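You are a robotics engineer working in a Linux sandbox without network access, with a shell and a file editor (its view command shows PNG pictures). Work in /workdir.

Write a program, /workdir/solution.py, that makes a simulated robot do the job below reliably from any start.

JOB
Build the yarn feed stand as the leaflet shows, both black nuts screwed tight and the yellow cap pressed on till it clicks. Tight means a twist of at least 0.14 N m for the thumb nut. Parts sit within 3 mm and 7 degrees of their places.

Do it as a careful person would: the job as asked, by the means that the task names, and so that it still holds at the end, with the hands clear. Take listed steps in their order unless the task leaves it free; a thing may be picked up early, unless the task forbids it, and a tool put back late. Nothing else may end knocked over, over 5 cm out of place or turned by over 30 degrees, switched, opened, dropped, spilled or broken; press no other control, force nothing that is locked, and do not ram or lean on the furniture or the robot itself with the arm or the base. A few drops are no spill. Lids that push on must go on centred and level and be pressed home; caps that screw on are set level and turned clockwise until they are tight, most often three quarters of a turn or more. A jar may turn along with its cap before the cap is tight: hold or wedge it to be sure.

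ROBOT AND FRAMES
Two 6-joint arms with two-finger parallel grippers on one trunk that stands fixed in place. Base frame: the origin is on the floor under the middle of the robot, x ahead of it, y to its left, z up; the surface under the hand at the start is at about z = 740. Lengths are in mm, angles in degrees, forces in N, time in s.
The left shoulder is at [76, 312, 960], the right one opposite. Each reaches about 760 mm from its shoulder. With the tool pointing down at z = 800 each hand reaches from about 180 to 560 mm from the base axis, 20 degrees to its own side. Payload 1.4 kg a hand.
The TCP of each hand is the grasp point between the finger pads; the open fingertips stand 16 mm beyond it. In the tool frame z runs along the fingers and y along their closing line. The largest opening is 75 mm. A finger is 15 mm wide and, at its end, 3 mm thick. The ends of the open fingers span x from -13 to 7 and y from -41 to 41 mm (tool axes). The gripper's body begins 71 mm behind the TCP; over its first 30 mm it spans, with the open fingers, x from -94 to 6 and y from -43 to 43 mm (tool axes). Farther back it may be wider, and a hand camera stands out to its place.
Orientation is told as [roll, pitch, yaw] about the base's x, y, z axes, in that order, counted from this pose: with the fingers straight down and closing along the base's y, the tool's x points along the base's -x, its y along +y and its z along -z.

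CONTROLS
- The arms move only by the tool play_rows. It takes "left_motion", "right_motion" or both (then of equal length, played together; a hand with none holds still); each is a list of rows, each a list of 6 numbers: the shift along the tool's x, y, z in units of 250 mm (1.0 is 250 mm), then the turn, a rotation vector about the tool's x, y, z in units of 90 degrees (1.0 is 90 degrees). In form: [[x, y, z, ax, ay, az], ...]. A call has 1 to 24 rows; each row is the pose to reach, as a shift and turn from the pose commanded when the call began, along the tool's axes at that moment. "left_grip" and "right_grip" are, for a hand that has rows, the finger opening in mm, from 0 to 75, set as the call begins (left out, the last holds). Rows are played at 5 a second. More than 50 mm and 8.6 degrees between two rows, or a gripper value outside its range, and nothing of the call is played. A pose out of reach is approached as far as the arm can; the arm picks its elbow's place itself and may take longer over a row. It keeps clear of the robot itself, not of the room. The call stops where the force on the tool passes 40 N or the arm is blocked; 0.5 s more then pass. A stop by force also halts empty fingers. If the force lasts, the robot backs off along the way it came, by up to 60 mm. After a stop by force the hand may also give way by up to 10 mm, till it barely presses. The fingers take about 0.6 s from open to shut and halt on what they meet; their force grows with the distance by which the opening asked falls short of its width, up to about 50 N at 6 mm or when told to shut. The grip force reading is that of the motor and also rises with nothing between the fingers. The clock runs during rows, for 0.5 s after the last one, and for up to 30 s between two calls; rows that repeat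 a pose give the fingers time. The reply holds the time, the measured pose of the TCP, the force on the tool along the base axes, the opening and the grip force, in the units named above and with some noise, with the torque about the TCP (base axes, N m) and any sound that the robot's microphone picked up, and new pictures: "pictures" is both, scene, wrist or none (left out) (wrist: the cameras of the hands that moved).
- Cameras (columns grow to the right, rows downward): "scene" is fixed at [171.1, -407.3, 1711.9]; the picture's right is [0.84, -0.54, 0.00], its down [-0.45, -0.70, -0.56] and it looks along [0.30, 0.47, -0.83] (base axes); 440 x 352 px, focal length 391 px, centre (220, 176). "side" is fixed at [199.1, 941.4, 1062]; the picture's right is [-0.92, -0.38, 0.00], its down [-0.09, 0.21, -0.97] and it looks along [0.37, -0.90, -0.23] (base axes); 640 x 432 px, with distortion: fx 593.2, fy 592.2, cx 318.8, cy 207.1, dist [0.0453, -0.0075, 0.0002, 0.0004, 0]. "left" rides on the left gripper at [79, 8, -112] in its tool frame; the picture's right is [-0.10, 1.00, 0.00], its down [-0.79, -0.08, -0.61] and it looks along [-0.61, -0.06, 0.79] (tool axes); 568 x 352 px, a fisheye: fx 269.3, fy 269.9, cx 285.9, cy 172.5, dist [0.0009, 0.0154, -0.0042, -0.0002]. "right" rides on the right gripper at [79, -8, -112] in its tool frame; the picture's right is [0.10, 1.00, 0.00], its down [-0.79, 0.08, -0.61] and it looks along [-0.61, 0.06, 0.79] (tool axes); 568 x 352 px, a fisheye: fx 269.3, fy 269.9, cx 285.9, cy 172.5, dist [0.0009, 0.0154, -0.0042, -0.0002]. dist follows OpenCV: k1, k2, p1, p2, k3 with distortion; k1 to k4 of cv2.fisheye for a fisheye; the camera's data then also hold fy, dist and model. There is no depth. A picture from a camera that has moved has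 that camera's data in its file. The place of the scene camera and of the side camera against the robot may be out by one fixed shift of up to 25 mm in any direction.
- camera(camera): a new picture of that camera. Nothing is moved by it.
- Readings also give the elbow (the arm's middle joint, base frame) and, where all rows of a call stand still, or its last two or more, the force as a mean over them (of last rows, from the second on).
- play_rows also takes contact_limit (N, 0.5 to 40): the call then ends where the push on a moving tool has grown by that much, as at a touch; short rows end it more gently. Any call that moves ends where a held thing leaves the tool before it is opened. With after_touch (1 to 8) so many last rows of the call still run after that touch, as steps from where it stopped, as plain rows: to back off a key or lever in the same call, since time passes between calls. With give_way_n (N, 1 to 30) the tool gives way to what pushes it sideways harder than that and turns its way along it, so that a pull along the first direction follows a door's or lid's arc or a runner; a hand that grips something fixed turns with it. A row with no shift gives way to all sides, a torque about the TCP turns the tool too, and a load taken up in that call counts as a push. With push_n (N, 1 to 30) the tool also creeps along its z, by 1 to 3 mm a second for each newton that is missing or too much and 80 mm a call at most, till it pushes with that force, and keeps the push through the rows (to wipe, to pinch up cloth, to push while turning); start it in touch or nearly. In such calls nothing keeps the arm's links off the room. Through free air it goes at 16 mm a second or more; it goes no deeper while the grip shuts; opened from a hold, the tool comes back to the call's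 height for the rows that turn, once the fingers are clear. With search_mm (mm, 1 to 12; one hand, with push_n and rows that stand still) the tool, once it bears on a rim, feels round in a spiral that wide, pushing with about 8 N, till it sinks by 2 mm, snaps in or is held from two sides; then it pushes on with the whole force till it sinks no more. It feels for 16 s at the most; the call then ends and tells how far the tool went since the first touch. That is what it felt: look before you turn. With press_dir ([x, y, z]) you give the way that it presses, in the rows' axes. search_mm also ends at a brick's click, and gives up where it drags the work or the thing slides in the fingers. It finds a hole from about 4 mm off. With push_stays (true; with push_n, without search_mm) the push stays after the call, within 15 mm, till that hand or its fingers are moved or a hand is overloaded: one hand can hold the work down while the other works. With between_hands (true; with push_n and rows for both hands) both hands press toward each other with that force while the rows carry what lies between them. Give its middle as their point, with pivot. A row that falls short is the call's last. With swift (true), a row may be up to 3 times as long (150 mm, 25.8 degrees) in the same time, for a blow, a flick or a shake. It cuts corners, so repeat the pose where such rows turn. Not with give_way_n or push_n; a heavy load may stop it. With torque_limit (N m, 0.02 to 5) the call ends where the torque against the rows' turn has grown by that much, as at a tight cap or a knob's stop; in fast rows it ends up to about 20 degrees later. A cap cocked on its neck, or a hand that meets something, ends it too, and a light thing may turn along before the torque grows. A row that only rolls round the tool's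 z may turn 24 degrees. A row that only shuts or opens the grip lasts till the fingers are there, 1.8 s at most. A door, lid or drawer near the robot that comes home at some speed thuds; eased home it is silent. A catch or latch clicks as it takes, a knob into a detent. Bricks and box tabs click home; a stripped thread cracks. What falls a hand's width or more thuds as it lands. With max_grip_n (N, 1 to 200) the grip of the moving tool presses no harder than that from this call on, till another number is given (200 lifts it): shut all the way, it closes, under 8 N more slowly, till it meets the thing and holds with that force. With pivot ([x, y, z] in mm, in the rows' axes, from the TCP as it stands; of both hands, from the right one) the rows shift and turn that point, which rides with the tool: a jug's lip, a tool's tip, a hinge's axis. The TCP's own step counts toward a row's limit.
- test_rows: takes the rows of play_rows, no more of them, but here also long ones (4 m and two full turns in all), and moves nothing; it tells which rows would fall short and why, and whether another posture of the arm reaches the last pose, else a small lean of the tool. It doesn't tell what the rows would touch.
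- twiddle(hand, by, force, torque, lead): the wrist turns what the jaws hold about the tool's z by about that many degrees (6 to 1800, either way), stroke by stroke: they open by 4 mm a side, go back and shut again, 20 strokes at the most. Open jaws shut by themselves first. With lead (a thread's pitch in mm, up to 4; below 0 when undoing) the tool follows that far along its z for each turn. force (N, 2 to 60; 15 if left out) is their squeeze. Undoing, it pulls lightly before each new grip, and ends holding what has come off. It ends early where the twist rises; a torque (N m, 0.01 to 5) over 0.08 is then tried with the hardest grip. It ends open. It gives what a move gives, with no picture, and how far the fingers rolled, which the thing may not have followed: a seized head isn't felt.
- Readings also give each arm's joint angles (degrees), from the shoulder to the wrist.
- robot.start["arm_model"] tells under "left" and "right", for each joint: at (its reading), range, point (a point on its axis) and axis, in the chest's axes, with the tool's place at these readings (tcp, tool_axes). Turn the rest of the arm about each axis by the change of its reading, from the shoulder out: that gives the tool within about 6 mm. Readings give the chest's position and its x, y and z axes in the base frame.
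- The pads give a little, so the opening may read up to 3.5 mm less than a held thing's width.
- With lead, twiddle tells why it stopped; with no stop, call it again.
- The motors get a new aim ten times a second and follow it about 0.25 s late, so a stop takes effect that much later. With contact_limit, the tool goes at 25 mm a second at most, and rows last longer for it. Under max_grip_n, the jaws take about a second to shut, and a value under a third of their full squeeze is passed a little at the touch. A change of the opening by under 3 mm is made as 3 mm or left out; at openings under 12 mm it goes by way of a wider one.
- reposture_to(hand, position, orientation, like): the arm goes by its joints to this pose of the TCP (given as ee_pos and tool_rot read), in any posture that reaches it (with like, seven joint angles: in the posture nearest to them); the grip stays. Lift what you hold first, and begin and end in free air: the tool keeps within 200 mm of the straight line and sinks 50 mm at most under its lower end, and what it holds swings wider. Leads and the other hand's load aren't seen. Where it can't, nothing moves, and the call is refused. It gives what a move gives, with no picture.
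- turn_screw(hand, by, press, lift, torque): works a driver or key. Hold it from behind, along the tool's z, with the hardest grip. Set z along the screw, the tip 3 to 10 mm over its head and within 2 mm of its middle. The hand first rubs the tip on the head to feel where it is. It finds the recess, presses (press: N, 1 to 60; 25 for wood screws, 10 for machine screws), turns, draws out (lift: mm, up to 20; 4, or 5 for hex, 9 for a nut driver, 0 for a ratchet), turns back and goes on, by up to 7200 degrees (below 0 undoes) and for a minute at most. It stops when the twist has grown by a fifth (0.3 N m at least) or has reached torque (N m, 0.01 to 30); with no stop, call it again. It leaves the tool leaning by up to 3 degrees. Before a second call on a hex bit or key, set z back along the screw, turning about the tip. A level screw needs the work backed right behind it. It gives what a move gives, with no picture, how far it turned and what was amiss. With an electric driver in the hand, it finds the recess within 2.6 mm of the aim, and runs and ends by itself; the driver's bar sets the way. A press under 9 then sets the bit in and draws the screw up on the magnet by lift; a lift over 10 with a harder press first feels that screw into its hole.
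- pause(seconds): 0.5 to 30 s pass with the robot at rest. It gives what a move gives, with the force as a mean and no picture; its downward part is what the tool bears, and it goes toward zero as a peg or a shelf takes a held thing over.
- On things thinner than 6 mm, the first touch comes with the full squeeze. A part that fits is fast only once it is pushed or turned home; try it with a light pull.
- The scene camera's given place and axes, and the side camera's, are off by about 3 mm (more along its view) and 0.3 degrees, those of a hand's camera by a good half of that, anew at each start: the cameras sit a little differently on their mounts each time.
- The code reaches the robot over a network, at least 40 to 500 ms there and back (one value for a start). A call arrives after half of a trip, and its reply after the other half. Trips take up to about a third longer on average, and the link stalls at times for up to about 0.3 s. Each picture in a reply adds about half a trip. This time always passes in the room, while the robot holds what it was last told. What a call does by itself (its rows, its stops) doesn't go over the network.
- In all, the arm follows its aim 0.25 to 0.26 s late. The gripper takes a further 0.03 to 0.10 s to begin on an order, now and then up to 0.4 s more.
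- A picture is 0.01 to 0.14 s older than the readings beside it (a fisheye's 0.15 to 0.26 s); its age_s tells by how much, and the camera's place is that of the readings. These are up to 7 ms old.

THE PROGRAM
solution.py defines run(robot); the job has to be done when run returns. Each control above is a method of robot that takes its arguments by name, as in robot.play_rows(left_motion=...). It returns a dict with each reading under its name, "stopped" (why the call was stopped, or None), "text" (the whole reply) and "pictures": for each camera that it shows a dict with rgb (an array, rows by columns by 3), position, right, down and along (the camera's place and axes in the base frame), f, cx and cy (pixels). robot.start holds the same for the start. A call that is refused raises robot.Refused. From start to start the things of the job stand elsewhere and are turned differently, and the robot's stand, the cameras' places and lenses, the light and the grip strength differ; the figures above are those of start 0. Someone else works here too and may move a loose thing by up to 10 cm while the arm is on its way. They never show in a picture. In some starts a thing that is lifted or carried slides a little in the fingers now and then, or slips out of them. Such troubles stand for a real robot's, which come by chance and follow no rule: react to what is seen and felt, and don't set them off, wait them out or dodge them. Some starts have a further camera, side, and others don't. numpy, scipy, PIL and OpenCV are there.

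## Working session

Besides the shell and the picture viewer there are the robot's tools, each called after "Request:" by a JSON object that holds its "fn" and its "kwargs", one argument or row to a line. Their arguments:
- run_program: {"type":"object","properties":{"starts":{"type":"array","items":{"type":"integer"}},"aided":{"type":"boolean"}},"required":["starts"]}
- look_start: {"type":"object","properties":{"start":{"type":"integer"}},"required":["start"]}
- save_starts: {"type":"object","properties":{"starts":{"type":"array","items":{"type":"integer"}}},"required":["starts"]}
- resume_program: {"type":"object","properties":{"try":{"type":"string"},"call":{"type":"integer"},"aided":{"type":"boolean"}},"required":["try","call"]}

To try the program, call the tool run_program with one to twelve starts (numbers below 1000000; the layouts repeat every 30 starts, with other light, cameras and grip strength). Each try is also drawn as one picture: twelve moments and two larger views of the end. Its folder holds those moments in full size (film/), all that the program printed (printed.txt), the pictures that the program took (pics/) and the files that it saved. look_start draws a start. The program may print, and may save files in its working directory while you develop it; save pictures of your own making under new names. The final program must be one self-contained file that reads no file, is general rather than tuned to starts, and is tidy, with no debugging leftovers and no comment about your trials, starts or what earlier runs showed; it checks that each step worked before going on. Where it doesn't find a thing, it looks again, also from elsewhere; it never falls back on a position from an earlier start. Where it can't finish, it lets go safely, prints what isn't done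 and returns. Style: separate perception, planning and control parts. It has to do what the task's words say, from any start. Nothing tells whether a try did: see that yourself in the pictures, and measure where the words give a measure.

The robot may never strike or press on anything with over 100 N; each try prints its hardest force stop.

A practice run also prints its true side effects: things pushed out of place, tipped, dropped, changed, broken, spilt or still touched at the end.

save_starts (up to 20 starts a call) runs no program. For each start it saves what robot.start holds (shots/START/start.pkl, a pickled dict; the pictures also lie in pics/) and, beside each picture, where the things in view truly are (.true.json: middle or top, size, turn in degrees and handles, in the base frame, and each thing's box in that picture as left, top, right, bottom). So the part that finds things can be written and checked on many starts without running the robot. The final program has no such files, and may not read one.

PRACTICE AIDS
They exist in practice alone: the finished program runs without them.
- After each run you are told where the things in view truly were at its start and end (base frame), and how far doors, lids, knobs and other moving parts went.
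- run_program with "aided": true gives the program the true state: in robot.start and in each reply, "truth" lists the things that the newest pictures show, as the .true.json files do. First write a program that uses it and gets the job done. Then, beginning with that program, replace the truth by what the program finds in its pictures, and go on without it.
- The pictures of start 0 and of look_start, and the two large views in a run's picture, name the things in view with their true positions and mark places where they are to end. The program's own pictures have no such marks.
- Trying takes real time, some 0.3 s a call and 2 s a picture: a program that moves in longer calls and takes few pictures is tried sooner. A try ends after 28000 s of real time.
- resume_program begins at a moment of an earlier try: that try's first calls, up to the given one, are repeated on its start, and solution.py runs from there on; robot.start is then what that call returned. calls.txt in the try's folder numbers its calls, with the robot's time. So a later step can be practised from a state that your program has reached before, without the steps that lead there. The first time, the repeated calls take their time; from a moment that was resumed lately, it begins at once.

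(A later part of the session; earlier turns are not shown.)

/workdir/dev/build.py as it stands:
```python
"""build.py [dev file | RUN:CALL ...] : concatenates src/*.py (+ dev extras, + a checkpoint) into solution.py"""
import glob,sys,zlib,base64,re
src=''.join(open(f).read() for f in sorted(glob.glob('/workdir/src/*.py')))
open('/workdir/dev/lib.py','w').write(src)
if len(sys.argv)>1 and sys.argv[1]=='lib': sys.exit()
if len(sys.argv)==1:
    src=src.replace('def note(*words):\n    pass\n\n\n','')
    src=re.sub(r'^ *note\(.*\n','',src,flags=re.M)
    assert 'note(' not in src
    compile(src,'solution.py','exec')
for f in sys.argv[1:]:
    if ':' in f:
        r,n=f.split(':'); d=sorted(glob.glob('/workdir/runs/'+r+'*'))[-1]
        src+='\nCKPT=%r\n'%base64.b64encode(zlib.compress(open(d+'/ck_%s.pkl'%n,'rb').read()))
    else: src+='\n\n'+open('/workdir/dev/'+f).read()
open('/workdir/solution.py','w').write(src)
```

```bash
cd /workdir && cat src/c_perception.py | sed -n 1,360p
```

```text
# ======================================================================================
# Perception
# ======================================================================================

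def read_tool(reply, side):
    turn = Rotation.from_euler("xyz", reply[side + "_tool_rot"], degrees=True).as_matrix()
    return pose(turn @ TOOL_DOWN, reply[side + "_ee_pos"])


class View:
    """One fisheye picture of a hand camera, with the maps that shapes are matched against."""

    TABLE_COLOUR = np.array([0.72, 1.0, 0.84], np.float32)

    def __init__(self, picture, hand):
        self.hand = hand
        self.focal = np.array([picture["f"], picture["fy"]])
        self.centre = np.array([picture["cx"], picture["cy"]])
        self.distortion = np.r_[np.asarray(picture["dist"])[::-1], 1.0]
        raw = picture["rgb"].astype(np.float32) + 1
        smooth = cv2.GaussianBlur(raw, (0, 0), 0.8)
        red, blue = smooth[..., 0] / smooth[..., 1], smooth[..., 2] / smooth[..., 1]
        table = (red > 0.55) & (red < 0.85) & (blue > 0.68) & (blue < 0.98) & (blue > red) & (smooth[..., 1] > 45)
        if table.mean() > 0.05:
            hand.table_colour = np.median(smooth[table], axis=0)
        gain = self.TABLE_COLOUR / hand.table_colour
        self.rgb, self.hsv = raw * gain, cv2.cvtColor(smooth * gain, cv2.COLOR_RGB2HSV)
        self.last = np.array(raw.shape[1::-1]) - 1
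        self.maps = {}

    def project(self, points):
        off_axis = np.hypot(points[..., 0], points[..., 1]) + 1e-9
        angle = np.minimum(np.arctan2(off_axis, points[..., 2]), 1.5)
        bent = angle * np.polyval(self.distortion, angle ** 2)
        return points[..., :2] * (bent / off_axis)[..., None] * self.focal + self.centre

    def rays(self, pixels):
        flat = (pixels - self.centre) / self.focal
        angle = bent = np.linalg.norm(flat, axis=-1, keepdims=True) + 1e-9
        for _ in range(5):
            angle = bent / np.polyval(self.distortion, angle ** 2)
        return np.concatenate([flat / bent * np.sin(angle), np.cos(angle)], -1)

    def shows(self, pixels):
        in_frame = ((pixels > 3) & (pixels < self.last - 3)).all(-1)
        return in_frame & (np.linalg.norm((pixels - self.centre) / self.focal, axis=-1) < 1.06)

    def index(self, pixels):
        whole = np.clip(pixels + 0.5, 0, self.last).astype(int)
        return whole[..., 1], whole[..., 0]

    def colour(self, name):
        """How well each pixel has the named colour, 0 to 1."""
        if name not in self.maps:
            hue, saturation, value = cv2.split(self.hsv)
            channels = ((hue + 60) % 360 - 60, saturation, value)
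            fits = [np.clip(np.minimum(channel - low, high - channel) / soft + 0.5, 0, 1)
                    for channel, (low, high), soft in zip(channels, COLOURS[name], (5, 0.08, 0.2))]
            self.maps[name] = fits[0] * fits[1] * fits[2]
        return self.maps[name]

    def edge_maps(self, blur):
        """Strength of edges across each of eight directions, 0 to 1."""
        if blur not in self.maps:
            red, green, blue = cv2.split(cv2.GaussianBlur(np.log(self.rgb + 0.12), (0, 0), blur))
            features = np.dstack([red - green, blue - green, 0.45 * green]) * blur
            dx, dy = cv2.Sobel(features, cv2.CV_32F, 1, 0), cv2.Sobel(features, cv2.CV_32F, 0, 1)
            xx, xy, yy = (dx * dx).sum(2), (dx * dy).sum(2), (dy * dy).sum(2)
            angles = np.arange(8, dtype=np.float32)[:, None, None] * np.float32(np.pi / 8)
            power = xx * np.cos(angles) ** 2 + xy * np.sin(2 * angles) + yy * np.sin(angles) ** 2
            self.maps[blur] = np.sqrt(np.clip(power, 0, 1))
        return self.maps[blur]

    def find_edges(self, pixels, normals, reach):
        """Offset along each normal to the likeliest edge near the pixel, and that edge's contrast."""
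        steps = np.arange(-np.ceil(2 * reach) - 1, np.ceil(2 * reach) + 1.1, 0.5)
        along, profile = normals[:, ::-1] * [1, -1], 0
        for side in (-1, 0, 1):
            grid = ((pixels + side * along)[:, None] + steps[:, None] * normals[:, None]).astype(np.float32)
            profile = profile + cv2.remap(self.rgb, grid[..., 0], grid[..., 1], cv2.INTER_CUBIC) / 3
        slope = np.linalg.norm(profile[:, 2:] - profile[:, :-2], axis=2)
        before, here, after, steps = slope[:, :-2], slope[:, 1:-1], slope[:, 2:], steps[2:-2]
        merit = ((here >= before) & (here > after)) * np.sqrt(here) * np.exp(-0.5 * (steps / reach) ** 2)
        best = (np.arange(len(pixels)), merit.argmax(1))
        curve = np.minimum(before[best] - 2 * here[best] + after[best], -1e-9)
        offset = steps[best[1]] + np.clip(0.25 * (before[best] - after[best]) / curve, -0.5, 0.5)
        return offset, np.where(merit[best] > 0, here[best], 0)


class Belief:
    """A Kalman filter over all that is estimated; its users each own a block of the state."""

    def __init__(self):
        self.mean, self.cov = np.zeros(0), np.zeros((0, 0))

    def add(self, cov, mean=0.0):
        block = slice(len(self.mean), len(self.mean) + len(cov))
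        self.mean, self.cov = np.pad(self.mean, (0, len(cov))), np.pad(self.cov, (0, len(cov)))
        self.mean[block], self.cov[block, block] = mean, cov
        return block

    def fade(self, block, keep, cov):
        """Keeps a share of what is known of the block and adds new uncertainty."""
        self.mean[block] *= keep
        self.cov[block] *= keep
        self.cov[:, block] *= keep
        self.cov[block, block] += cov

    def redefine(self, block, slope):
        """Restarts the block at zero as a linear function of the state so far."""
        rows = slope @ self.cov
        self.cov[block], self.cov[:, block] = rows, rows.T
        self.cov[block, block], self.mean[block] = rows @ slope.T, 0

    def fuse(self, predict, information):
        """`predict` gives a measurement's slope in the state and what it leaves unexplained."""
        prior = self.mean.copy()
        for _ in range(3):
            slope, rest = predict()
            cross = self.cov @ slope.T
            gain = cross @ np.linalg.solve(np.eye(len(rest)) + information @ slope @ cross, information)
            self.mean = prior + gain @ (rest + slope @ (self.mean - prior))
        self.cov -= gain @ cross.T
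        self.cov = (self.cov + self.cov.T) / 2


class Hand:
    """Where a hand and its camera truly are, from the readings and the arm's learnt errors."""

    WOBBLE = spread(0.7, 0.16 * DEG)

    def __init__(self, belief, start, side):
        self.belief, self.side, self.chain = belief, side, Chain(start, side)
        seats = np.zeros((36, 36))
        for i, axis in enumerate(self.chain.axes):
            seat = spread(2.5 if i == 0 else 0.7, 0.08 * DEG)
            seat[3:, 3:] += np.outer(axis, axis) * (1.8 * DEG) ** 2
            seats[6 * i:6 * i + 6, 6 * i:6 * i + 6] = seat
        self.seats = belief.add(seats)
        self.sag = belief.add(np.diag(np.radians([0, 1, 1, 3, 4, 1]) ** 2), np.radians([0, 0, 0, 5, 3, 0]))
        self.play = belief.add(np.diag([0.15, 0.05, 0.05, 0.05, 0.1, 0.1]) ** 2, [0.55, 0.06, 0.04, 0.02, 0.19, 0.1])
        self.wobble = belief.add(self.WOBBLE)
        self.mount = belief.add(spread(1.8, 0.25 * DEG))
        picture = start["pictures"][side]
        camera = pose(np.c_[picture["right"], picture["down"], picture["along"]], picture["position"])
        self.camera_in_tool = twist(untwist(invert(read_tool(start, side)) @ camera))
        self.table_colour = View.TABLE_COLOUR * 110
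        self.joints, self.slack, self.opening = self.chain.rest, np.zeros(6), start[side + "_gripper_width"]

    def moved(self, joints, aim, opening):
        """Takes in new readings. What the error model leaves over changes as the arm moves, most at full stretch."""
        slack = np.clip(joints - aim, -0.45 * DEG, 0.45 * DEG)
        way = np.linalg.norm(joints - self.joints) + np.linalg.norm(slack - self.slack)
        keep = np.exp(-way / (25 * DEG)) * (1 - 0.12 * min(1, way / DEG))
        stretch = np.interp(joints[2], [30 * DEG, 62 * DEG], [1, 0]) ** 2
        self.belief.fade(self.wobble, keep, (1 - keep ** 2) * (self.WOBBLE + spread(4 * stretch, 0.25 * DEG * stretch)))
        self.joints, self.slack, self.opening = joints, slack, opening

    def strained(self):
        """A load has come or gone, which bends the arm by an unknown amount."""
        self.belief.fade(self.wobble, 1, 6 * self.WOBBLE)

    def levers(self, joints):
        """The lever (m) of the gripper's weight about each joint."""
        return -self.chain.jacobian(joints, (-40, 0, -110))[..., 2, :] / 1000

    def links(self, joints, slack):
        mean = self.belief.mean
        bent = joints + mean[self.sag] * self.levers(joints) + mean[self.play] * slack
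        return self.chain.links(bent, mean[self.seats].reshape(6, 6))

    def tool_at(self, joints, slack=0.0):
        return self.links(joints, slack)[..., 5, :, :] @ self.chain.tool @ twist(self.belief.mean[self.wobble])

    @property
    def pose(self):
        return self.tool_at(self.joints, self.slack)

    @property
    def mounting(self):
        return self.camera_in_tool @ twist(self.belief.mean[self.mount])

    @property
    def camera(self):
        return self.pose @ self.mounting

    def slope(self):
        """The hand's small motion, as a twist in the base frame, for each number of the state."""
        result = np.zeros((6, len(self.belief.mean)))
        links = self.links(self.joints, self.slack)
        points, axes = self.chain.skeleton(links)
        turns = [np.eye(3)] + list(links[:5, :3, :3])
        result[:, self.seats] = np.hstack([adjoint(pose(turn, point)) for turn, point in zip(turns, points)])
        screws = np.c_[np.cross(points, axes), axes].T
        result[:, self.sag], result[:, self.play] = screws * self.levers(self.joints), screws * self.slack
        result[:, self.wobble] = adjoint(self.pose)
        return result

    def camera_slope(self):
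        result = self.slope()
        result[:, self.mount] = adjoint(self.camera)
        return result

    def touches(self, point, height):
        """Takes in that a point of the tool rests on a surface of this height."""
        def predict():
            place = apply(self.pose, point)
            return np.r_[UP, np.cross(place, UP)][None] @ self.slope(), np.array([height - place[2]])

        self.belief.fuse(predict, np.eye(1) / 0.6 ** 2)

    def solids(self):
        """The gripper and the forearm as (frame, solid)."""
        tool = self.pose
        points, axes = self.chain.skeleton(self.links(self.joints, self.slack))
        along = (points[3] - points[2]) / np.linalg.norm(points[3] - points[2])
        forearm = pose(np.c_[np.cross(axes[2], along), axes[2], along], points[2])
        jaws = [tool @ shift(y=side * self.opening / 2) for side in (-1, -1, 1, 1)]
        return list(zip(jaws, FINGERS)) + [(tool, PALM), (forearm, LIMB)]


class Thing:
    """A part or fixture, placed relative to what carries it: a thing, a hand or (None) the table."""

    def __init__(self, belief, kind):
        self.belief, self.kind, self.shape = belief, kind, SHAPES[kind]
        self.block = belief.add(np.zeros((6, 6)))
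        self.parent, self.local = None, np.eye(4)
        self.known, self.last_seen, self.last_seat = False, None, None
        self.only_from = None  # a small thing seen from this one point alone may be a mere likeness
        self.place, self.seated = None, False  # where it has been put, and whether it has been seen to sit there
        self.span = 0.0  # the fingers' opening when they took it

    @property
    def seat(self):
        return self.local if self.parent is None else self.parent.pose @ self.local

    @property
    def pose(self):
        return self.seat @ twist(self.belief.mean[self.block])

    def held_by(self):
        return self.parent if isinstance(self.parent, Hand) else None

    def slope(self):
        result = np.zeros((6, len(self.belief.mean))) if self.parent is None else self.parent.slope()
        result[:, self.block] += adjoint(pose(self.seat[:3, :3], self.pose[:3, 3]))
        return result

    def put(self, parent, local, cov):
        """Starts the estimate anew at a pose in the parent's frame."""
        self.parent, self.local, self.known = parent, local, True
        self.belief.fade(self.block, 0, cov)

    def lose(self):
        self.last_seen = apply(self.pose, self.shape.centre)
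        self.parent, self.known, self.place, self.seated = None, False, None, False

    @contextmanager
    def supposed(self, frame):
        """For planning, the thing is taken to stand elsewhere for a while."""
        kept, (self.parent, self.local) = (self.parent, self.local), (None, frame)
        yield
        self.parent, self.local = kept

    def loose(self):
        return self.known and not (self.place or self.held_by() or self.kind in FIXTURES)

    def pass_to(self, hand):
        """From now on the thing moves with this hand."""
        frame = self.pose
        self.belief.redefine(self.block, adjoint(invert(frame)) @ (self.slope() - hand.slope()))
        self.parent, self.local, self.span = hand, invert(hand.pose) @ frame, hand.opening

    def slipped_out(self):
        return abs(self.parent.opening - self.span) > 4

    def loosen(self, cov):
        self.belief.fade(self.block, 1, cov)

    def nudged(self):
        """A seated thing has been touched, and may lean otherwise within the play of its seat."""
        if self.seated:
            self.belief.fade(self.block, 0.3, spread(0.25, np.radians([0.6, 0.6, 0.3])))

    def play(self):
        """How far the thing may shift unnoticed, as a covariance in its own axes."""
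        if self.held_by():
            carry = adjoint(invert(self.pose) @ self.parent.pose)
            return carry @ spread((4, 0.3, 4), np.radians([1, 7, 1])) @ carry.T
        if self.parent:
            return spread((0.7, 0.7, 6), np.radians([2, 2, 0]))
        return self.shape.sliding(self.pose, 8, 7 * DEG)

    def doubt(self, other):
        """By how much the place of the thing's foot is uncertain, seen from another thing."""
        slope = (adjoint(invert(self.pose)) @ (self.slope() - other.slope()))[:3]
        return np.sqrt(np.linalg.eigvalsh(slope @ self.belief.cov @ slope.T).max())

    def centred_in(self, hand):
        """Takes in that the fingers have shut evenly on the thing."""
        def predict():
            frame = self.pose @ shift(z=(invert(self.pose) @ hand.pose)[2, 3].clip(0, self.shape.height))
            local = invert(hand.pose) @ frame
            slope = adjoint(pose(local[:3, :3], [0, 0, 0])) @ adjoint(invert(frame)) @ (self.slope() - hand.slope())
            return slope[1:2], -local[1:2, 3]

        self.belief.fuse(predict, np.eye(1) / 0.6 ** 2)


class Match:
    """The fit of one shape to one view; `frame` is the shape's pose in the camera's frame."""

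    def __init__(self, view, shape, frame, cov, others):
        self.view, self.shape, self.frame, self.others = view, shape, frame, others
        self.prior, self.cov = frame, cov
        self.edge_share = self.least_share = self.colour_share = self.contrast = self.surprise = 0.0
        self.render()

    def first_hits(self, points):
        """For the rays to points of the shape: their lengths, where they end, and on which solid."""
        points = apply(self.frame, points)
        lengths = np.linalg.norm(points, axis=1)
        rays = points / lengths[:, None]
        own = [(invert(self.frame), solid) for solid in self.shape.solids]
        depths = np.array([solid.hit(back[:3, 3], rays @ back[:3, :3].T) for back, solid in own + self.others])
        depths = np.vstack([np.full(len(rays), 1e6), depths])
        return lengths, depths.min(0), depths.argmin(0) - 1

    def render(self):
        """Picks the samples of edges and of colour that the view should show."""
        shape, view = self.shape, self.view
        edges = shape.edges(invert(self.frame)[:3, 3])
        points = np.vstack([edges[:, :3], shape.inside, shape.around])
        role = np.repeat([0, 1, 2], [len(edges), len(shape.inside), len(shape.around)])
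        lengths, depths, hits = self.first_hits(points)
        shown = view.shows(view.project(apply(self.frame, points)))
        alike = np.array([solid.colour == shape.colour for solid in shape.solids]
                         + [solid.colour == shape.colour for _, solid in self.others] + [False])[hits]
        own = (hits >= 0) & (hits < len(shape.solids))
        self.edges = edges[(shown & (depths > lengths - 0.4))[role == 0]]
        self.inside = points[shown & (role == 1) & own & alike]
        self.around = points[shown & (role == 2) & ~own & ~alike & (depths > lengths)]
        self.exposure = (shown & own)[role == 1].mean()
        self.length = self.outline()[2].sum()

    def outline(self):
        """The edge samples' pixels, normals and lengths in the picture."""
        pixels = self.view.project(apply(self.frame, self.edges[:, :3]))
        along = (self.view.project(apply(self.frame, self.edges[:, :3] + 0.01 * self.edges[:, 3:])) - pixels) * 100
        lengths = np.linalg.norm(along, axis=1) + 1e-9
        return pixels, along[:, ::-1] * [1, -1] / lengths[:, None], np.minimum(lengths, 4)

    def flow(self, points):
        """The points' pixels, and how these move with each number of a twist of the shape."""
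        nudges = np.vstack([np.zeros(6), np.eye(6) * 1e-4])
        pixels = self.view.project(apply(self.frame @ twist(nudges), points))
        return pixels[0], (pixels[1:] - pixels[0]) * 1e4
```

```bash
cd /workdir && python3 dev/build.py lib && (time timeout 550 python3 dev/mock.py 0 2>&1 | tail -5) 2>&1 | tail -8; python3 dev/build.py; wc -l solution.py; md5sum solution.py
```

```text
real	0m22.221s
user	0m21.525s
sys	0m0.419s
2266 solution.py
79c4be025c74312293d7deadc5031f6e  solution.py
```

Request:
{"fn": "run_program", "kwargs": {
  "starts": [1020,1021,1022,1023,1024,1025,1026,1027,1028,1029,1030,1031],
  "aided": false
}}

```text
start 1020: the program ran to its end; ended at 1533 s after 658 calls; force stops 0; side effects: none; picture: runs/030_start1020/film.png
truly, at the start (base frame, mm): feed stand base middle [494.0, 27.0, 779.0], turned -89.0 degrees; tension disc middle [480.0, 360.0, 752.0], turned -96.0 degrees; wax ring middle [469.0, 250.0, 754.0], turned -96.0 degrees; brass weight middle [486.0, 414.0, 753.0], turned -96.0 degrees; cone seat middle [590.0, 250.0, 745.0], turned -100.0 degrees; yarn cone middle [734.0, -234.0, 785.0], turned -63.0 degrees; tension disc middle [488.0, -258.0, 752.0], turned -90.0 degrees; wax ring middle [488.0, -148.0, 754.0], turned -90.0 degrees; brass weight middle [488.0, -313.0, 753.0], turned -90.0 degrees; cone seat middle [606.0, -158.0, 745.0], turned -90.0 degrees; yarn cone middle [650.0, 165.0, 785.0], turned -128.0 degrees; square mast middle [735.0, -97.0, 837.0], turned -106.0 degrees; guide bar middle [593.0, 416.0, 747.0], turned -96.0 degrees; thumb nut middle [475.0, 305.0, 754.0], turned -96.0 degrees; thumb nut middle [488.0, -203.0, 754.0], turned -90.0 degrees; mast cap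 middle [431.0, -228.0, 748.0], turned -71.0 degrees
truly, at the end (base frame, mm): feed stand base middle [494.0, 27.0, 779.0], turned -89.0 degrees; tension disc middle [453.0, 71.0, 770.0], turned -133.0 degrees; wax ring middle [452.0, 71.0, 781.0], turned -114.0 degrees; brass weight middle [453.0, 71.0, 792.0], turned -133.0 degrees; cone seat middle [526.0, 117.0, 759.0], turned -120.0 degrees; yarn cone middle [526.0, 116.0, 810.0], turned -32.0 degrees; tension disc middle [454.0, -19.0, 770.0], turned -70.0 degrees; wax ring middle [454.0, -19.0, 781.0], turned -69.0 degrees; brass weight middle [454.0, -19.0, 792.0], turned -47.0 degrees; cone seat middle [530.0, -63.0, 759.0], turned -68.0 degrees; yarn cone middle [530.0, -64.0, 810.0], turned -157.0 degrees; square mast middle [529.0, 27.0, 845.0], turned -89.0 degrees; guide bar middle [529.0, 27.0, 921.0], turned 91.0 degrees; thumb nut middle [453.0, 71.0, 808.0], turned -107.0 degrees; thumb nut middle [455.0, -19.0, 808.0], turned -46.0 degrees; mast cap middle [529.0, 27.0, 936.0], turned -50.0 degrees
thumb nut: a pose is out of the right arm's reach
thumb nut: there is no room to turn the nut

start 1021: the program ran to its end; ended at 1446 s after 603 calls; force stops 0; side effects: none; picture: runs/030_start1021/film.png
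truly, at the start (base frame, mm): feed stand base middle [491.0, 25.0, 779.0], turned -92.0 degrees; tension disc middle [358.0, 319.0, 752.0], turned -79.0 degrees; wax ring middle [379.0, 211.0, 754.0], turned -79.0 degrees; brass weight middle [348.0, 373.0, 753.0], turned -79.0 degrees; cone seat middle [493.0, 231.0, 745.0], turned -91.0 degrees; yarn cone middle [620.0, -274.0, 785.0], turned -99.0 degrees; tension disc middle [408.0, -264.0, 752.0], turned -62.0 degrees; wax ring middle [357.0, -167.0, 754.0], turned -62.0 degrees; brass weight middle [434.0, -313.0, 753.0], turned -62.0 degrees; cone seat middle [613.0, -163.0, 745.0], turned -92.0 degrees; yarn cone middle [637.0, 242.0, 785.0], turned -100.0 degrees; square mast middle [712.0, -121.0, 837.0], turned -114.0 degrees; guide bar middle [574.0, 415.0, 747.0], turned -118.0 degrees; thumb nut middle [368.0, 265.0, 754.0], turned -79.0 degrees; thumb nut middle [383.0, -216.0, 754.0], turned -62.0 degrees; mast cap middle [530.0, -228.0, 748.0], turned -91.0 degrees
truly, at the end (base frame, mm): feed stand base middle [491.0, 25.0, 779.0], turned -92.0 degrees; tension disc middle [452.0, 71.0, 770.0], turned -131.0 degrees; wax ring middle [452.0, 71.0, 781.0], turned -103.0 degrees; brass weight middle [452.0, 70.0, 792.0], turned -110.0 degrees; cone seat middle [528.0, 114.0, 759.0], turned -102.0 degrees; yarn cone middle [530.0, 114.0, 810.0], turned -61.0 degrees; tension disc middle [450.0, -20.0, 770.0], turned -35.0 degrees; wax ring middle [450.0, -19.0, 781.0], turned -56.0 degrees; brass weight middle [450.0, -20.0, 792.0], turned -20.0 degrees; cone seat middle [524.0, -67.0, 759.0], turned -64.0 degrees; yarn cone middle [523.0, -68.0, 810.0], turned -132.0 degrees; square mast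 middle [526.0, 23.0, 845.0], turned -92.0 degrees; guide bar middle [526.0, 23.0, 921.0], turned 88.0 degrees; thumb nut middle [452.0, 71.0, 808.0], turned -78.0 degrees; thumb nut middle [449.0, -19.0, 808.0], turned -19.0 degrees; mast cap middle [526.0, 23.0, 936.0], turned -64.0 degrees

start 1022: the program ran to its end; ended at 1757 s after 722 calls; force stops 0; side effects: none; picture: runs/030_start1022/film.png
truly, at the start (base frame, mm): feed stand base middle [505.0, 30.0, 779.0], turned -90.0 degrees; tension disc middle [461.0, 350.0, 752.0], turned -78.0 degrees; wax ring middle [485.0, 242.0, 754.0], turned -78.0 degrees; brass weight middle [450.0, 403.0, 753.0], turned -78.0 degrees; cone seat middle [639.0, 147.0, 745.0], turned -75.0 degrees; yarn cone middle [746.0, -201.0, 785.0], turned -116.0 degrees; tension disc middle [369.0, -198.0, 752.0], turned -95.0 degrees; wax ring middle [378.0, -89.0, 754.0], turned -95.0 degrees; brass weight middle [365.0, -253.0, 753.0], turned -95.0 degrees; cone seat middle [492.0, -188.0, 745.0], turned -80.0 degrees; yarn cone middle [643.0, 270.0, 785.0], turned -89.0 degrees; square mast middle [643.0, -187.0, 837.0], turned -101.0 degrees; guide bar middle [558.0, 423.0, 747.0], turned -94.0 degrees; thumb nut middle [473.0, 296.0, 754.0], turned -78.0 degrees; thumb nut middle [374.0, -144.0, 754.0], turned -95.0 degrees; mast cap middle [596.0, -298.0, 748.0], turned -60.0 degrees
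truly, at the end (base frame, mm): feed stand base middle [505.0, 30.0, 779.0], turned -90.0 degrees; tension disc middle [465.0, 75.0, 770.0], turned -117.0 degrees; wax ring middle [465.0, 75.0, 781.0], turned -100.0 degrees; brass weight middle [465.0, 75.0, 792.0], turned -113.0 degrees; cone seat middle [541.0, 120.0, 759.0], turned -72.0 degrees; yarn cone middle [542.0, 120.0, 810.0], turned -114.0 degrees; tension disc middle [465.0, -15.0, 770.0], turned -57.0 degrees; wax ring middle [465.0, -16.0, 781.0], turned -93.0 degrees; brass weight middle [465.0, -15.0, 792.0], turned -63.0 degrees; cone seat middle [540.0, -61.0, 759.0], turned -69.0 degrees; yarn cone middle [540.0, -61.0, 810.0], turned -127.0 degrees; square mast middle [540.0, 30.0, 845.0], turned -90.0 degrees; guide bar middle [539.0, 29.0, 921.0], turned 90.0 degrees; thumb nut middle [465.0, 75.0, 808.0], turned -71.0 degrees; thumb nut middle [465.0, -15.0, 808.0], turned -73.0 degrees; mast cap middle [540.0, 30.0, 936.0], turned -30.0 degrees

start 1023: the program ran to its end; ended at 1395 s after 608 calls; force stops 0; side effects: none; picture: runs/030_start1023/film.png
truly, at the start (base frame, mm): feed stand base middle [515.0, 32.0, 779.0], turned -93.0 degrees; tension disc middle [352.0, 301.0, 752.0], turned -114.0 degrees; wax ring middle [308.0, 200.0, 754.0], turned -114.0 degrees; brass weight middle [374.0, 352.0, 753.0], turned -114.0 degrees; cone seat middle [488.0, 266.0, 745.0], turned -65.0 degrees; yarn cone middle [556.0, -343.0, 785.0], turned -125.0 degrees; tension disc middle [371.0, -209.0, 752.0], turned -90.0 degrees; wax ring middle [372.0, -99.0, 754.0], turned -90.0 degrees; brass weight middle [371.0, -264.0, 753.0], turned -90.0 degrees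; cone seat middle [512.0, -198.0, 745.0], turned -74.0 degrees; yarn cone middle [645.0, 280.0, 785.0], turned -72.0 degrees; square mast middle [694.0, -180.0, 837.0], turned -104.0 degrees; guide bar middle [513.0, 423.0, 747.0], turned -101.0 degrees; thumb nut middle [330.0, 251.0, 754.0], turned -114.0 degrees; thumb nut middle [372.0, -154.0, 754.0], turned -90.0 degrees; mast cap middle [573.0, -274.0, 748.0], turned -76.0 degrees
truly, at the end (base frame, mm): feed stand base middle [515.0, 32.0, 779.0], turned -93.0 degrees; tension disc middle [477.0, 78.0, 770.0], turned -135.0 degrees; wax ring middle [477.0, 79.0, 781.0], turned -115.0 degrees; brass weight middle [477.0, 78.0, 792.0], turned -156.0 degrees; cone seat middle [554.0, 120.0, 759.0], turned -78.0 degrees; yarn cone middle [555.0, 119.0, 810.0], turned -78.0 degrees; tension disc middle [473.0, -12.0, 770.0], turned -63.0 degrees; wax ring middle [473.0, -11.0, 781.0], turned -85.0 degrees; brass weight middle [473.0, -12.0, 792.0], turned -63.0 degrees; cone seat middle [547.0, -61.0, 759.0], turned -57.0 degrees; yarn cone middle [545.0, -61.0, 810.0], turned -105.0 degrees; square mast middle [550.0, 30.0, 845.0], turned -93.0 degrees; guide bar middle [550.0, 30.0, 921.0], turned 87.0 degrees; thumb nut middle [477.0, 78.0, 808.0], turned -110.0 degrees; thumb nut middle [473.0, -12.0, 808.0], turned -60.0 degrees; mast cap middle [550.0, 30.0, 936.0], turned -39.0 degrees

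start 1024: the program ran to its end; ended at 1724 s after 637 calls; force stops 0; side effects: none; picture: runs/030_start1024/film.png
truly, at the start (base frame, mm): feed stand base middle [499.0, 24.0, 779.0], turned -88.0 degrees; tension disc middle [372.0, 319.0, 752.0], turned -62.0 degrees; wax ring middle [423.0, 222.0, 754.0], turned -62.0 degrees; brass weight middle [346.0, 368.0, 753.0], turned -62.0 degrees; cone seat middle [515.0, 226.0, 745.0], turned -75.0 degrees; yarn cone middle [669.0, -241.0, 785.0], turned -95.0 degrees; tension disc middle [380.0, -273.0, 752.0], turned -88.0 degrees; wax ring middle [375.0, -163.0, 754.0], turned -88.0 degrees; brass weight middle [382.0, -328.0, 753.0], turned -88.0 degrees; cone seat middle [507.0, -185.0, 745.0], turned -89.0 degrees; yarn cone middle [643.0, 162.0, 785.0], turned -123.0 degrees; square mast middle [688.0, -140.0, 837.0], turned -61.0 degrees; guide bar middle [545.0, 419.0, 747.0], turned -103.0 degrees; thumb nut middle [397.0, 270.0, 754.0], turned -62.0 degrees; thumb nut middle [377.0, -218.0, 754.0], turned -88.0 degrees; mast cap middle [474.0, -297.0, 748.0], turned -128.0 degrees
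truly, at the end (base frame, mm): feed stand base middle [499.0, 24.0, 779.0], turned -88.0 degrees; tension disc middle [457.0, 67.0, 770.0], turned -104.0 degrees; wax ring middle [457.0, 67.0, 781.0], turned -90.0 degrees; brass weight middle [458.0, 67.0, 792.0], turned -109.0 degrees; cone seat middle [530.0, 115.0, 759.0], turned -91.0 degrees; yarn cone middle [530.0, 113.0, 810.0], turned -60.0 degrees; tension disc middle [461.0, -23.0, 770.0], turned -64.0 degrees; wax ring middle [461.0, -24.0, 781.0], turned -84.0 degrees; brass weight middle [461.0, -23.0, 792.0], turned -45.0 degrees; cone seat middle [538.0, -65.0, 759.0], turned -85.0 degrees; yarn cone middle [537.0, -65.0, 810.0], turned -149.0 degrees; square mast middle [534.0, 25.0, 845.0], turned -88.0 degrees; guide bar middle [534.0, 25.0, 921.0], turned 92.0 degrees; thumb nut middle [457.0, 67.0, 808.0], turned -59.0 degrees; thumb nut middle [461.0, -23.0, 808.0], turned -42.0 degrees; mast cap middle [534.0, 25.0, 936.0], turned -92.0 degrees

start 1025: the program ran to its end; ended at 2021 s after 708 calls; force stops 0; side effects: none; picture: runs/030_start1025/film.png
truly, at the start (base frame, mm): feed stand base middle [505.0, 30.0, 779.0], turned -90.0 degrees; tension disc middle [431.0, 339.0, 752.0], turned -125.0 degrees; wax ring middle [368.0, 248.0, 754.0], turned -125.0 degrees; brass weight middle [462.0, 384.0, 753.0], turned -125.0 degrees; cone seat middle [631.0, 170.0, 745.0], turned -97.0 degrees; yarn cone middle [661.0, -297.0, 785.0], turned -85.0 degrees; tension disc middle [453.0, -256.0, 752.0], turned -61.0 degrees; wax ring middle [400.0, -160.0, 754.0], turned -61.0 degrees; brass weight middle [480.0, -304.0, 753.0], turned -61.0 degrees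; cone seat middle [589.0, -185.0, 745.0], turned -107.0 degrees; yarn cone middle [644.0, 262.0, 785.0], turned -98.0 degrees; square mast middle [689.0, -181.0, 837.0], turned -70.0 degrees; guide bar middle [556.0, 377.0, 747.0], turned -77.0 degrees; thumb nut middle [399.0, 293.0, 754.0], turned -125.0 degrees; thumb nut middle [427.0, -208.0, 754.0], turned -61.0 degrees; mast cap middle [550.0, -266.0, 748.0], turned -126.0 degrees
truly, at the end (base frame, mm): feed stand base middle [505.0, 30.0, 779.0], turned -90.0 degrees; tension disc middle [465.0, 75.0, 770.0], turned -173.0 degrees; wax ring middle [465.0, 75.0, 781.0], turned -146.0 degrees; brass weight middle [465.0, 75.0, 792.0], turned -164.0 degrees; cone seat middle [541.0, 120.0, 759.0], turned -97.0 degrees; yarn cone middle [541.0, 120.0, 810.0], turned -44.0 degrees; tension disc middle [465.0, -15.0, 770.0], turned -32.0 degrees; wax ring middle [465.0, -15.0, 781.0], turned -60.0 degrees; brass weight middle [465.0, -16.0, 792.0], turned -21.0 degrees; cone seat middle [540.0, -61.0, 759.0], turned -87.0 degrees; yarn cone middle [540.0, -61.0, 810.0], turned -138.0 degrees; square mast middle [540.0, 30.0, 845.0], turned -90.0 degrees; guide bar middle [540.0, 30.0, 921.0], turned -89.0 degrees; thumb nut middle [465.0, 75.0, 808.0], turned -145.0 degrees; thumb nut middle [465.0, -15.0, 808.0], turned -22.0 degrees; mast cap middle [540.0, 30.0, 936.0], turned -105.0 degrees

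start 1026: the program ran to its end; ended at 1749 s after 679 calls; force stops 0; side effects: none; picture: runs/030_start1026/film.png
truly, at the start (base frame, mm): feed stand base middle [524.0, 36.0, 779.0], turned -88.0 degrees; tension disc middle [366.0, 278.0, 752.0], turned -76.0 degrees; wax ring middle [393.0, 172.0, 754.0], turned -76.0 degrees; brass weight middle [353.0, 332.0, 753.0], turned -76.0 degrees; cone seat middle [559.0, 217.0, 745.0], turned -96.0 degrees; yarn cone middle [757.0, -216.0, 785.0], turned -108.0 degrees; tension disc middle [378.0, -288.0, 752.0], turned -99.0 degrees; wax ring middle [396.0, -179.0, 754.0], turned -99.0 degrees; brass weight middle [369.0, -342.0, 753.0], turned -99.0 degrees; cone seat middle [562.0, -199.0, 745.0], turned -85.0 degrees; yarn cone middle [643.0, 241.0, 785.0], turned -92.0 degrees; square mast middle [711.0, -98.0, 837.0], turned -88.0 degrees; guide bar middle [497.0, 385.0, 747.0], turned -106.0 degrees; thumb nut middle [380.0, 225.0, 754.0], turned -76.0 degrees; thumb nut middle [387.0, -234.0, 754.0], turned -99.0 degrees; mast cap middle [517.0, -286.0, 748.0], turned -69.0 degrees
truly, at the end (base frame, mm): feed stand base middle [524.0, 36.0, 779.0], turned -88.0 degrees; tension disc middle [482.0, 80.0, 770.0], turned -103.0 degrees; wax ring middle [483.0, 80.0, 781.0], turned -91.0 degrees; brass weight middle [482.0, 80.0, 792.0], turned -112.0 degrees; cone seat middle [555.0, 128.0, 759.0], turned -101.0 degrees; yarn cone middle [556.0, 127.0, 810.0], turned -75.0 degrees; tension disc middle [486.0, -11.0, 770.0], turned -74.0 degrees; wax ring middle [486.0, -10.0, 781.0], turned -97.0 degrees; brass weight middle [485.0, -10.0, 792.0], turned -54.0 degrees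; cone seat middle [562.0, -53.0, 759.0], turned -80.0 degrees; yarn cone middle [562.0, -53.0, 810.0], turned -131.0 degrees; square mast middle [559.0, 38.0, 845.0], turned -88.0 degrees; guide bar middle [559.0, 38.0, 921.0], turned 92.0 degrees; thumb nut middle [483.0, 80.0, 808.0], turned -71.0 degrees; thumb nut middle [486.0, -10.0, 808.0], turned -75.0 degrees; mast cap middle [559.0, 38.0, 936.0], turned -45.0 degrees
red cone: a pose is out of the right arm's reach
guide bar: the guide bar is not where it was

start 1027: the program ran to its end; ended at 1487 s after 635 calls; force stops 0; side effects: none; picture: runs/030_start1027/film.png
truly, at the start (base frame, mm): feed stand base middle [492.0, 30.0, 779.0], turned -92.0 degrees; tension disc middle [427.0, 343.0, 752.0], turned -63.0 degrees; wax ring middle [478.0, 245.0, 754.0], turned -63.0 degrees; brass weight middle [402.0, 392.0, 753.0], turned -63.0 degrees; cone seat middle [560.0, 215.0, 745.0], turned -90.0 degrees; yarn cone middle [638.0, -323.0, 785.0], turned -89.0 degrees; tension disc middle [442.0, -305.0, 752.0], turned -79.0 degrees; wax ring middle [420.0, -197.0, 754.0], turned -79.0 degrees; brass weight middle [453.0, -359.0, 753.0], turned -79.0 degrees; cone seat middle [540.0, -200.0, 745.0], turned -97.0 degrees; yarn cone middle [636.0, 170.0, 785.0], turned -92.0 degrees; square mast middle [675.0, -147.0, 837.0], turned -69.0 degrees; guide bar middle [604.0, 401.0, 747.0], turned -102.0 degrees; thumb nut middle [453.0, 294.0, 754.0], turned -63.0 degrees; thumb nut middle [431.0, -251.0, 754.0], turned -79.0 degrees; mast cap middle [532.0, -261.0, 748.0], turned -109.0 degrees
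truly, at the end (base frame, mm): feed stand base middle [492.0, 30.0, 779.0], turned -92.0 degrees; tension disc middle [454.0, 76.0, 770.0], turned -105.0 degrees; wax ring middle [453.0, 77.0, 781.0], turned -84.0 degrees; brass weight middle [454.0, 77.0, 792.0], turned -99.0 degrees; cone seat middle [530.0, 119.0, 759.0], turned -102.0 degrees; yarn cone middle [529.0, 118.0, 810.0], turned -40.0 degrees; tension disc middle [451.0, -13.0, 770.0], turned -52.0 degrees; wax ring middle [450.0, -14.0, 781.0], turned -53.0 degrees; brass weight middle [450.0, -13.0, 792.0], turned -28.0 degrees; cone seat middle [524.0, -61.0, 759.0], turned -89.0 degrees; yarn cone middle [524.0, -62.0, 810.0], turned -124.0 degrees; square mast middle [527.0, 29.0, 845.0], turned -92.0 degrees; guide bar middle [527.0, 29.0, 921.0], turned 88.0 degrees; thumb nut middle [454.0, 77.0, 808.0], turned -84.0 degrees; thumb nut middle [451.0, -13.0, 808.0], turned -36.0 degrees; mast cap middle [527.0, 29.0, 936.0], turned -81.0 degrees

start 1028: the program ran to its end; ended at 1612 s after 644 calls; force stops 0; side effects: none; picture: runs/030_start1028/film.png
truly, at the start (base frame, mm): feed stand base middle [496.0, 31.0, 779.0], turned -91.0 degrees; tension disc middle [420.0, 313.0, 752.0], turned -121.0 degrees; wax ring middle [364.0, 218.0, 754.0], turned -121.0 degrees; brass weight middle [449.0, 360.0, 753.0], turned -121.0 degrees; cone seat middle [555.0, 212.0, 745.0], turned -110.0 degrees; yarn cone middle [702.0, -240.0, 785.0], turned -119.0 degrees; tension disc middle [360.0, -222.0, 752.0], turned -87.0 degrees; wax ring middle [355.0, -112.0, 754.0], turned -87.0 degrees; brass weight middle [363.0, -277.0, 753.0], turned -87.0 degrees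; cone seat middle [450.0, -194.0, 745.0], turned -110.0 degrees; yarn cone middle [633.0, 205.0, 785.0], turned -91.0 degrees; square mast middle [734.0, -106.0, 837.0], turned -125.0 degrees; guide bar middle [607.0, 385.0, 747.0], turned -101.0 degrees; thumb nut middle [392.0, 266.0, 754.0], turned -121.0 degrees; thumb nut middle [357.0, -167.0, 754.0], turned -87.0 degrees; mast cap middle [492.0, -297.0, 748.0], turned -53.0 degrees
truly, at the end (base frame, mm): feed stand base middle [488.0, 27.0, 779.0], turned -95.0 degrees; tension disc middle [451.0, 75.0, 770.0], turned -166.0 degrees; wax ring middle [452.0, 76.0, 781.0], turned -147.0 degrees; brass weight middle [452.0, 76.0, 792.0], turned -167.0 degrees; cone seat middle [530.0, 115.0, 759.0], turned -126.0 degrees; yarn cone middle [531.0, 113.0, 810.0], turned -85.0 degrees; tension disc middle [444.0, -14.0, 770.0], turned -75.0 degrees; wax ring middle [444.0, -14.0, 781.0], turned -96.0 degrees; brass weight middle [444.0, -14.0, 792.0], turned -73.0 degrees; cone seat middle [515.0, -66.0, 759.0], turned -97.0 degrees; yarn cone middle [516.0, -65.0, 810.0], turned -118.0 degrees; square mast middle [523.0, 25.0, 845.0], turned 175.0 degrees; guide bar middle [522.0, 24.0, 921.0], turned 85.0 degrees; thumb nut middle [452.0, 76.0, 808.0], turned -125.0 degrees; thumb nut middle [444.0, -14.0, 808.0], turned -66.0 degrees; mast cap middle [523.0, 25.0, 936.0], turned -20.0 degrees
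red cone: the right arm did not finish a move: stopped in row 10 (right hand): the held thing left the tool; the commanded pose is now the measured one

start 1029: the program ran to its end; ended at 1569 s after 665 calls; force stops 0; side effects: none; picture: runs/030_start1029/film.png
truly, at the start (base frame, mm): feed stand base middle [491.0, 85.0, 779.0], turned -87.0 degrees; tension disc middle [352.0, 370.0, 752.0], turned -89.0 degrees; wax ring middle [353.0, 260.0, 754.0], turned -89.0 degrees; brass weight middle [351.0, 425.0, 753.0], turned -89.0 degrees; cone seat middle [635.0, 188.0, 745.0], turned -79.0 degrees; yarn cone middle [700.0, -220.0, 785.0], turned -61.0 degrees; tension disc middle [395.0, -228.0, 752.0], turned -90.0 degrees; wax ring middle [395.0, -118.0, 754.0], turned -90.0 degrees; brass weight middle [395.0, -283.0, 753.0], turned -90.0 degrees; cone seat middle [613.0, -118.0, 745.0], turned -65.0 degrees; yarn cone middle [611.0, 350.0, 785.0], turned -114.0 degrees; square mast middle [713.0, -51.0, 837.0], turned -59.0 degrees; guide bar middle [471.0, 426.0, 747.0], turned -110.0 degrees; thumb nut middle [352.0, 315.0, 754.0], turned -89.0 degrees; thumb nut middle [395.0, -173.0, 754.0], turned -90.0 degrees; mast cap middle [546.0, -261.0, 748.0], turned -103.0 degrees
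truly, at the end (base frame, mm): feed stand base middle [491.0, 85.0, 779.0], turned -87.0 degrees; tension disc middle [448.0, 128.0, 770.0], turned -129.0 degrees; wax ring middle [448.0, 127.0, 781.0], turned -109.0 degrees; brass weight middle [449.0, 128.0, 792.0], turned -132.0 degrees; cone seat middle [522.0, 176.0, 759.0], turned -69.0 degrees; yarn cone middle [523.0, 177.0, 810.0], turned -21.0 degrees; tension disc middle [453.0, 38.0, 770.0], turned -100.0 degrees; wax ring middle [453.0, 38.0, 781.0], turned -122.0 degrees; brass weight middle [453.0, 37.0, 792.0], turned 135.0 degrees; cone seat middle [530.0, -4.0, 759.0], turned -55.0 degrees; yarn cone middle [531.0, -5.0, 810.0], turned -154.0 degrees; square mast middle [526.0, 87.0, 845.0], turned -87.0 degrees; guide bar middle [526.0, 87.0, 921.0], turned 93.0 degrees; thumb nut middle [449.0, 128.0, 808.0], turned -100.0 degrees; thumb nut middle [453.0, 38.0, 808.0], turned -40.0 degrees; mast cap middle [526.0, 87.0, 936.0], turned -64.0 degrees
guide bar: the right arm did not finish a move: stopped in row 24 (right hand): the arm was blocked; the commanded pose is now the measured one

start 1030: the program ran to its end; ended at 1552 s after 666 calls; force stops 0; side effects: none; picture: runs/030_start1030/film.png
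truly, at the start (base frame, mm): feed stand base middle [517.0, 32.0, 779.0], turned -94.0 degrees; tension disc middle [409.0, 342.0, 752.0], turned -56.0 degrees; wax ring middle [470.0, 251.0, 754.0], turned -56.0 degrees; brass weight middle [379.0, 388.0, 753.0], turned -56.0 degrees; cone seat middle [584.0, 211.0, 745.0], turned -96.0 degrees; yarn cone middle [627.0, -288.0, 785.0], turned -84.0 degrees; tension disc middle [448.0, -265.0, 752.0], turned -85.0 degrees; wax ring middle [438.0, -155.0, 754.0], turned -85.0 degrees; brass weight middle [453.0, -319.0, 753.0], turned -85.0 degrees; cone seat middle [650.0, -132.0, 745.0], turned -75.0 degrees; yarn cone middle [670.0, 259.0, 785.0], turned -88.0 degrees; square mast middle [751.0, -63.0, 837.0], turned -71.0 degrees; guide bar middle [603.0, 406.0, 747.0], turned -71.0 degrees; thumb nut middle [439.0, 296.0, 754.0], turned -56.0 degrees; thumb nut middle [443.0, -210.0, 754.0], turned -85.0 degrees; mast cap middle [546.0, -235.0, 748.0], turned -119.0 degrees
truly, at the end (base frame, mm): feed stand base middle [516.0, 32.0, 779.0], turned -94.0 degrees; tension disc middle [480.0, 79.0, 770.0], turned -89.0 degrees; wax ring middle [480.0, 79.0, 781.0], turned -69.0 degrees; brass weight middle [480.0, 80.0, 792.0], turned -108.0 degrees; cone seat middle [558.0, 119.0, 759.0], turned -97.0 degrees; yarn cone middle [558.0, 118.0, 810.0], turned -46.0 degrees; tension disc middle [474.0, -10.0, 770.0], turned -58.0 degrees; wax ring middle [474.0, -11.0, 781.0], turned -58.0 degrees; brass weight middle [474.0, -11.0, 792.0], turned -38.0 degrees; cone seat middle [545.0, -61.0, 759.0], turned -58.0 degrees; yarn cone middle [544.0, -60.0, 810.0], turned -121.0 degrees; square mast middle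 [551.0, 29.0, 845.0], turned -94.0 degrees; guide bar middle [551.0, 29.0, 921.0], turned -94.0 degrees; thumb nut middle [480.0, 79.0, 808.0], turned -67.0 degrees; thumb nut middle [473.0, -10.0, 808.0], turned -49.0 degrees; mast cap middle [551.0, 29.0, 936.0], turned -91.0 degrees

start 1031: the program ran to its end; ended at 1581 s after 595 calls; force stops 0; side effects: none; picture: runs/030_start1031/film.png
truly, at the start (base frame, mm): feed stand base middle [501.0, 22.0, 779.0], turned -90.0 degrees; tension disc middle [444.0, 309.0, 752.0], turned -97.0 degrees; wax ring middle [430.0, 200.0, 754.0], turned -97.0 degrees; brass weight middle [451.0, 363.0, 753.0], turned -97.0 degrees; cone seat middle [554.0, 204.0, 745.0], turned -80.0 degrees; yarn cone middle [696.0, -178.0, 785.0], turned -122.0 degrees; tension disc middle [367.0, -254.0, 752.0], turned -94.0 degrees; wax ring middle [374.0, -144.0, 754.0], turned -94.0 degrees; brass weight middle [363.0, -309.0, 753.0], turned -94.0 degrees; cone seat middle [602.0, -179.0, 745.0], turned -98.0 degrees; yarn cone middle [637.0, 261.0, 785.0], turned -105.0 degrees; square mast middle [707.0, -50.0, 837.0], turned -102.0 degrees; guide bar middle [590.0, 410.0, 747.0], turned -116.0 degrees; thumb nut middle [437.0, 254.0, 754.0], turned -97.0 degrees; thumb nut middle [370.0, -199.0, 754.0], turned -94.0 degrees; mast cap middle [442.0, -191.0, 748.0], turned -66.0 degrees
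truly, at the end (base frame, mm): feed stand base middle [501.0, 22.0, 779.0], turned -90.0 degrees; tension disc middle [461.0, 67.0, 770.0], turned -136.0 degrees; wax ring middle [461.0, 67.0, 781.0], turned -114.0 degrees; brass weight middle [461.0, 68.0, 792.0], turned -136.0 degrees; cone seat middle [536.0, 113.0, 759.0], turned -91.0 degrees; yarn cone middle [537.0, 113.0, 810.0], turned -92.0 degrees; tension disc middle [461.0, -23.0, 770.0], turned -73.0 degrees; wax ring middle [461.0, -23.0, 781.0], turned -95.0 degrees; brass weight middle [461.0, -22.0, 792.0], turned -56.0 degrees; cone seat middle [537.0, -68.0, 759.0], turned -79.0 degrees; yarn cone middle [536.0, -67.0, 810.0], turned -147.0 degrees; square mast middle [536.0, 22.0, 845.0], turned -90.0 degrees; guide bar middle [537.0, 23.0, 921.0], turned 90.0 degrees; thumb nut middle [461.0, 67.0, 808.0], turned -97.0 degrees; thumb nut middle [461.0, -23.0, 808.0], turned -50.0 degrees; mast cap middle [536.0, 22.0, 936.0], turned -57.0 degrees
```

```bash
cd /workdir && md5sum solution.py && cp solution.py tmp/solution_030.py && rm -rf tmp/src_030 && cp -r src tmp/src_030 && ls runs/030_start1020 && head -c 900 runs/030_start1020/calls.txt; echo; cat tmp/pp.py; ls runs/030_start1020/pics | head -5; ls runs/030_start1020/pics | wc -l
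```

```text
79c4be025c74312293d7deadc5031f6e  solution.py
calls.txt
film
film.png
pics
printed.txt
solution.py
1 1.0 s play_rows
2 3.8 s play_rows
3 4.8 s play_rows
4 9.9 s play_rows
5 12.5 s play_rows
6 13.4 s play_rows
7 16.9 s play_rows
8 17.9 s play_rows
9 21.1 s play_rows
10 22.0 s play_rows
11 25.5 s play_rows
12 28.1 s play_rows
13 32.3 s play_rows
14 33.3 s play_rows
15 38.0 s play_rows
16 39.5 s play_rows
17 42.0 s play_rows
18 43.0 s play_rows
19 46.6 s play_rows
20 47.6 s play_rows
21 50.5 s play_rows
22 52.7 s play_rows
23 53.7 s play_rows
24 56.0 s play_rows
25 57.2 s play_rows
26 60.9 s play_rows
27 63.9 s play_rows
28 65.0 s play_rows
29 68.9 s play_rows
30 69.9 s play_rows
31 74.0 s play_rows
32 75.8 s play_rows
33 81.2 s play_rows
34 83.4 s play_rows
35 84.6 s play_rows
36 85.9 s play_rows
37 87.7 s play_rows
38 88.7 s play_rows
39 93.9 s play_rows
40 95.1 s play_rows
41 97.5 s play_rows
42 98.5 s play_rows
43 102.3 s play_rows
44 103.2 s play_rows
45 106.3 s play_rows
46 108.3 s
"""pp.py RUN name... : plain-run pictures (turned by 180) -> tmp/m.png"""
import sys,glob,numpy as np,cv2
ims=[]
for a in sys.argv[1:]:
    if 'start' in a: d='/workdir/runs/'+a+'/pics/'; continue
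    a,_,c=a.partition('@')
    for f in sorted(glob.glob(d+a+'*.png')):
        im=cv2.imread(f)[::-1,::-1]; x,y,w=[int(v) for v in c.split(',')] if c else (284,176,568); sc=480/w
        big=cv2.warpAffine(np.ascontiguousarray(im),np.array([[sc,0,240-sc*x],[0,sc,150-sc*y]]),(480,300),flags=cv2.INTER_CUBIC)
        cv2.putText(big,f.split('/')[-1][:-4],(5,18),0,.6,(0,255,255),2); ims.append(big)
while len(ims)%3: ims.append(ims[0]*0)
cv2.imwrite('/workdir/tmp/m.png',np.vstack([np.hstack(ims[i:i+3]) for i in range(0,len(ims),3)]))
000_left.json
000_left.png
000_right.json
000_right.png
000_scene.json
420
```

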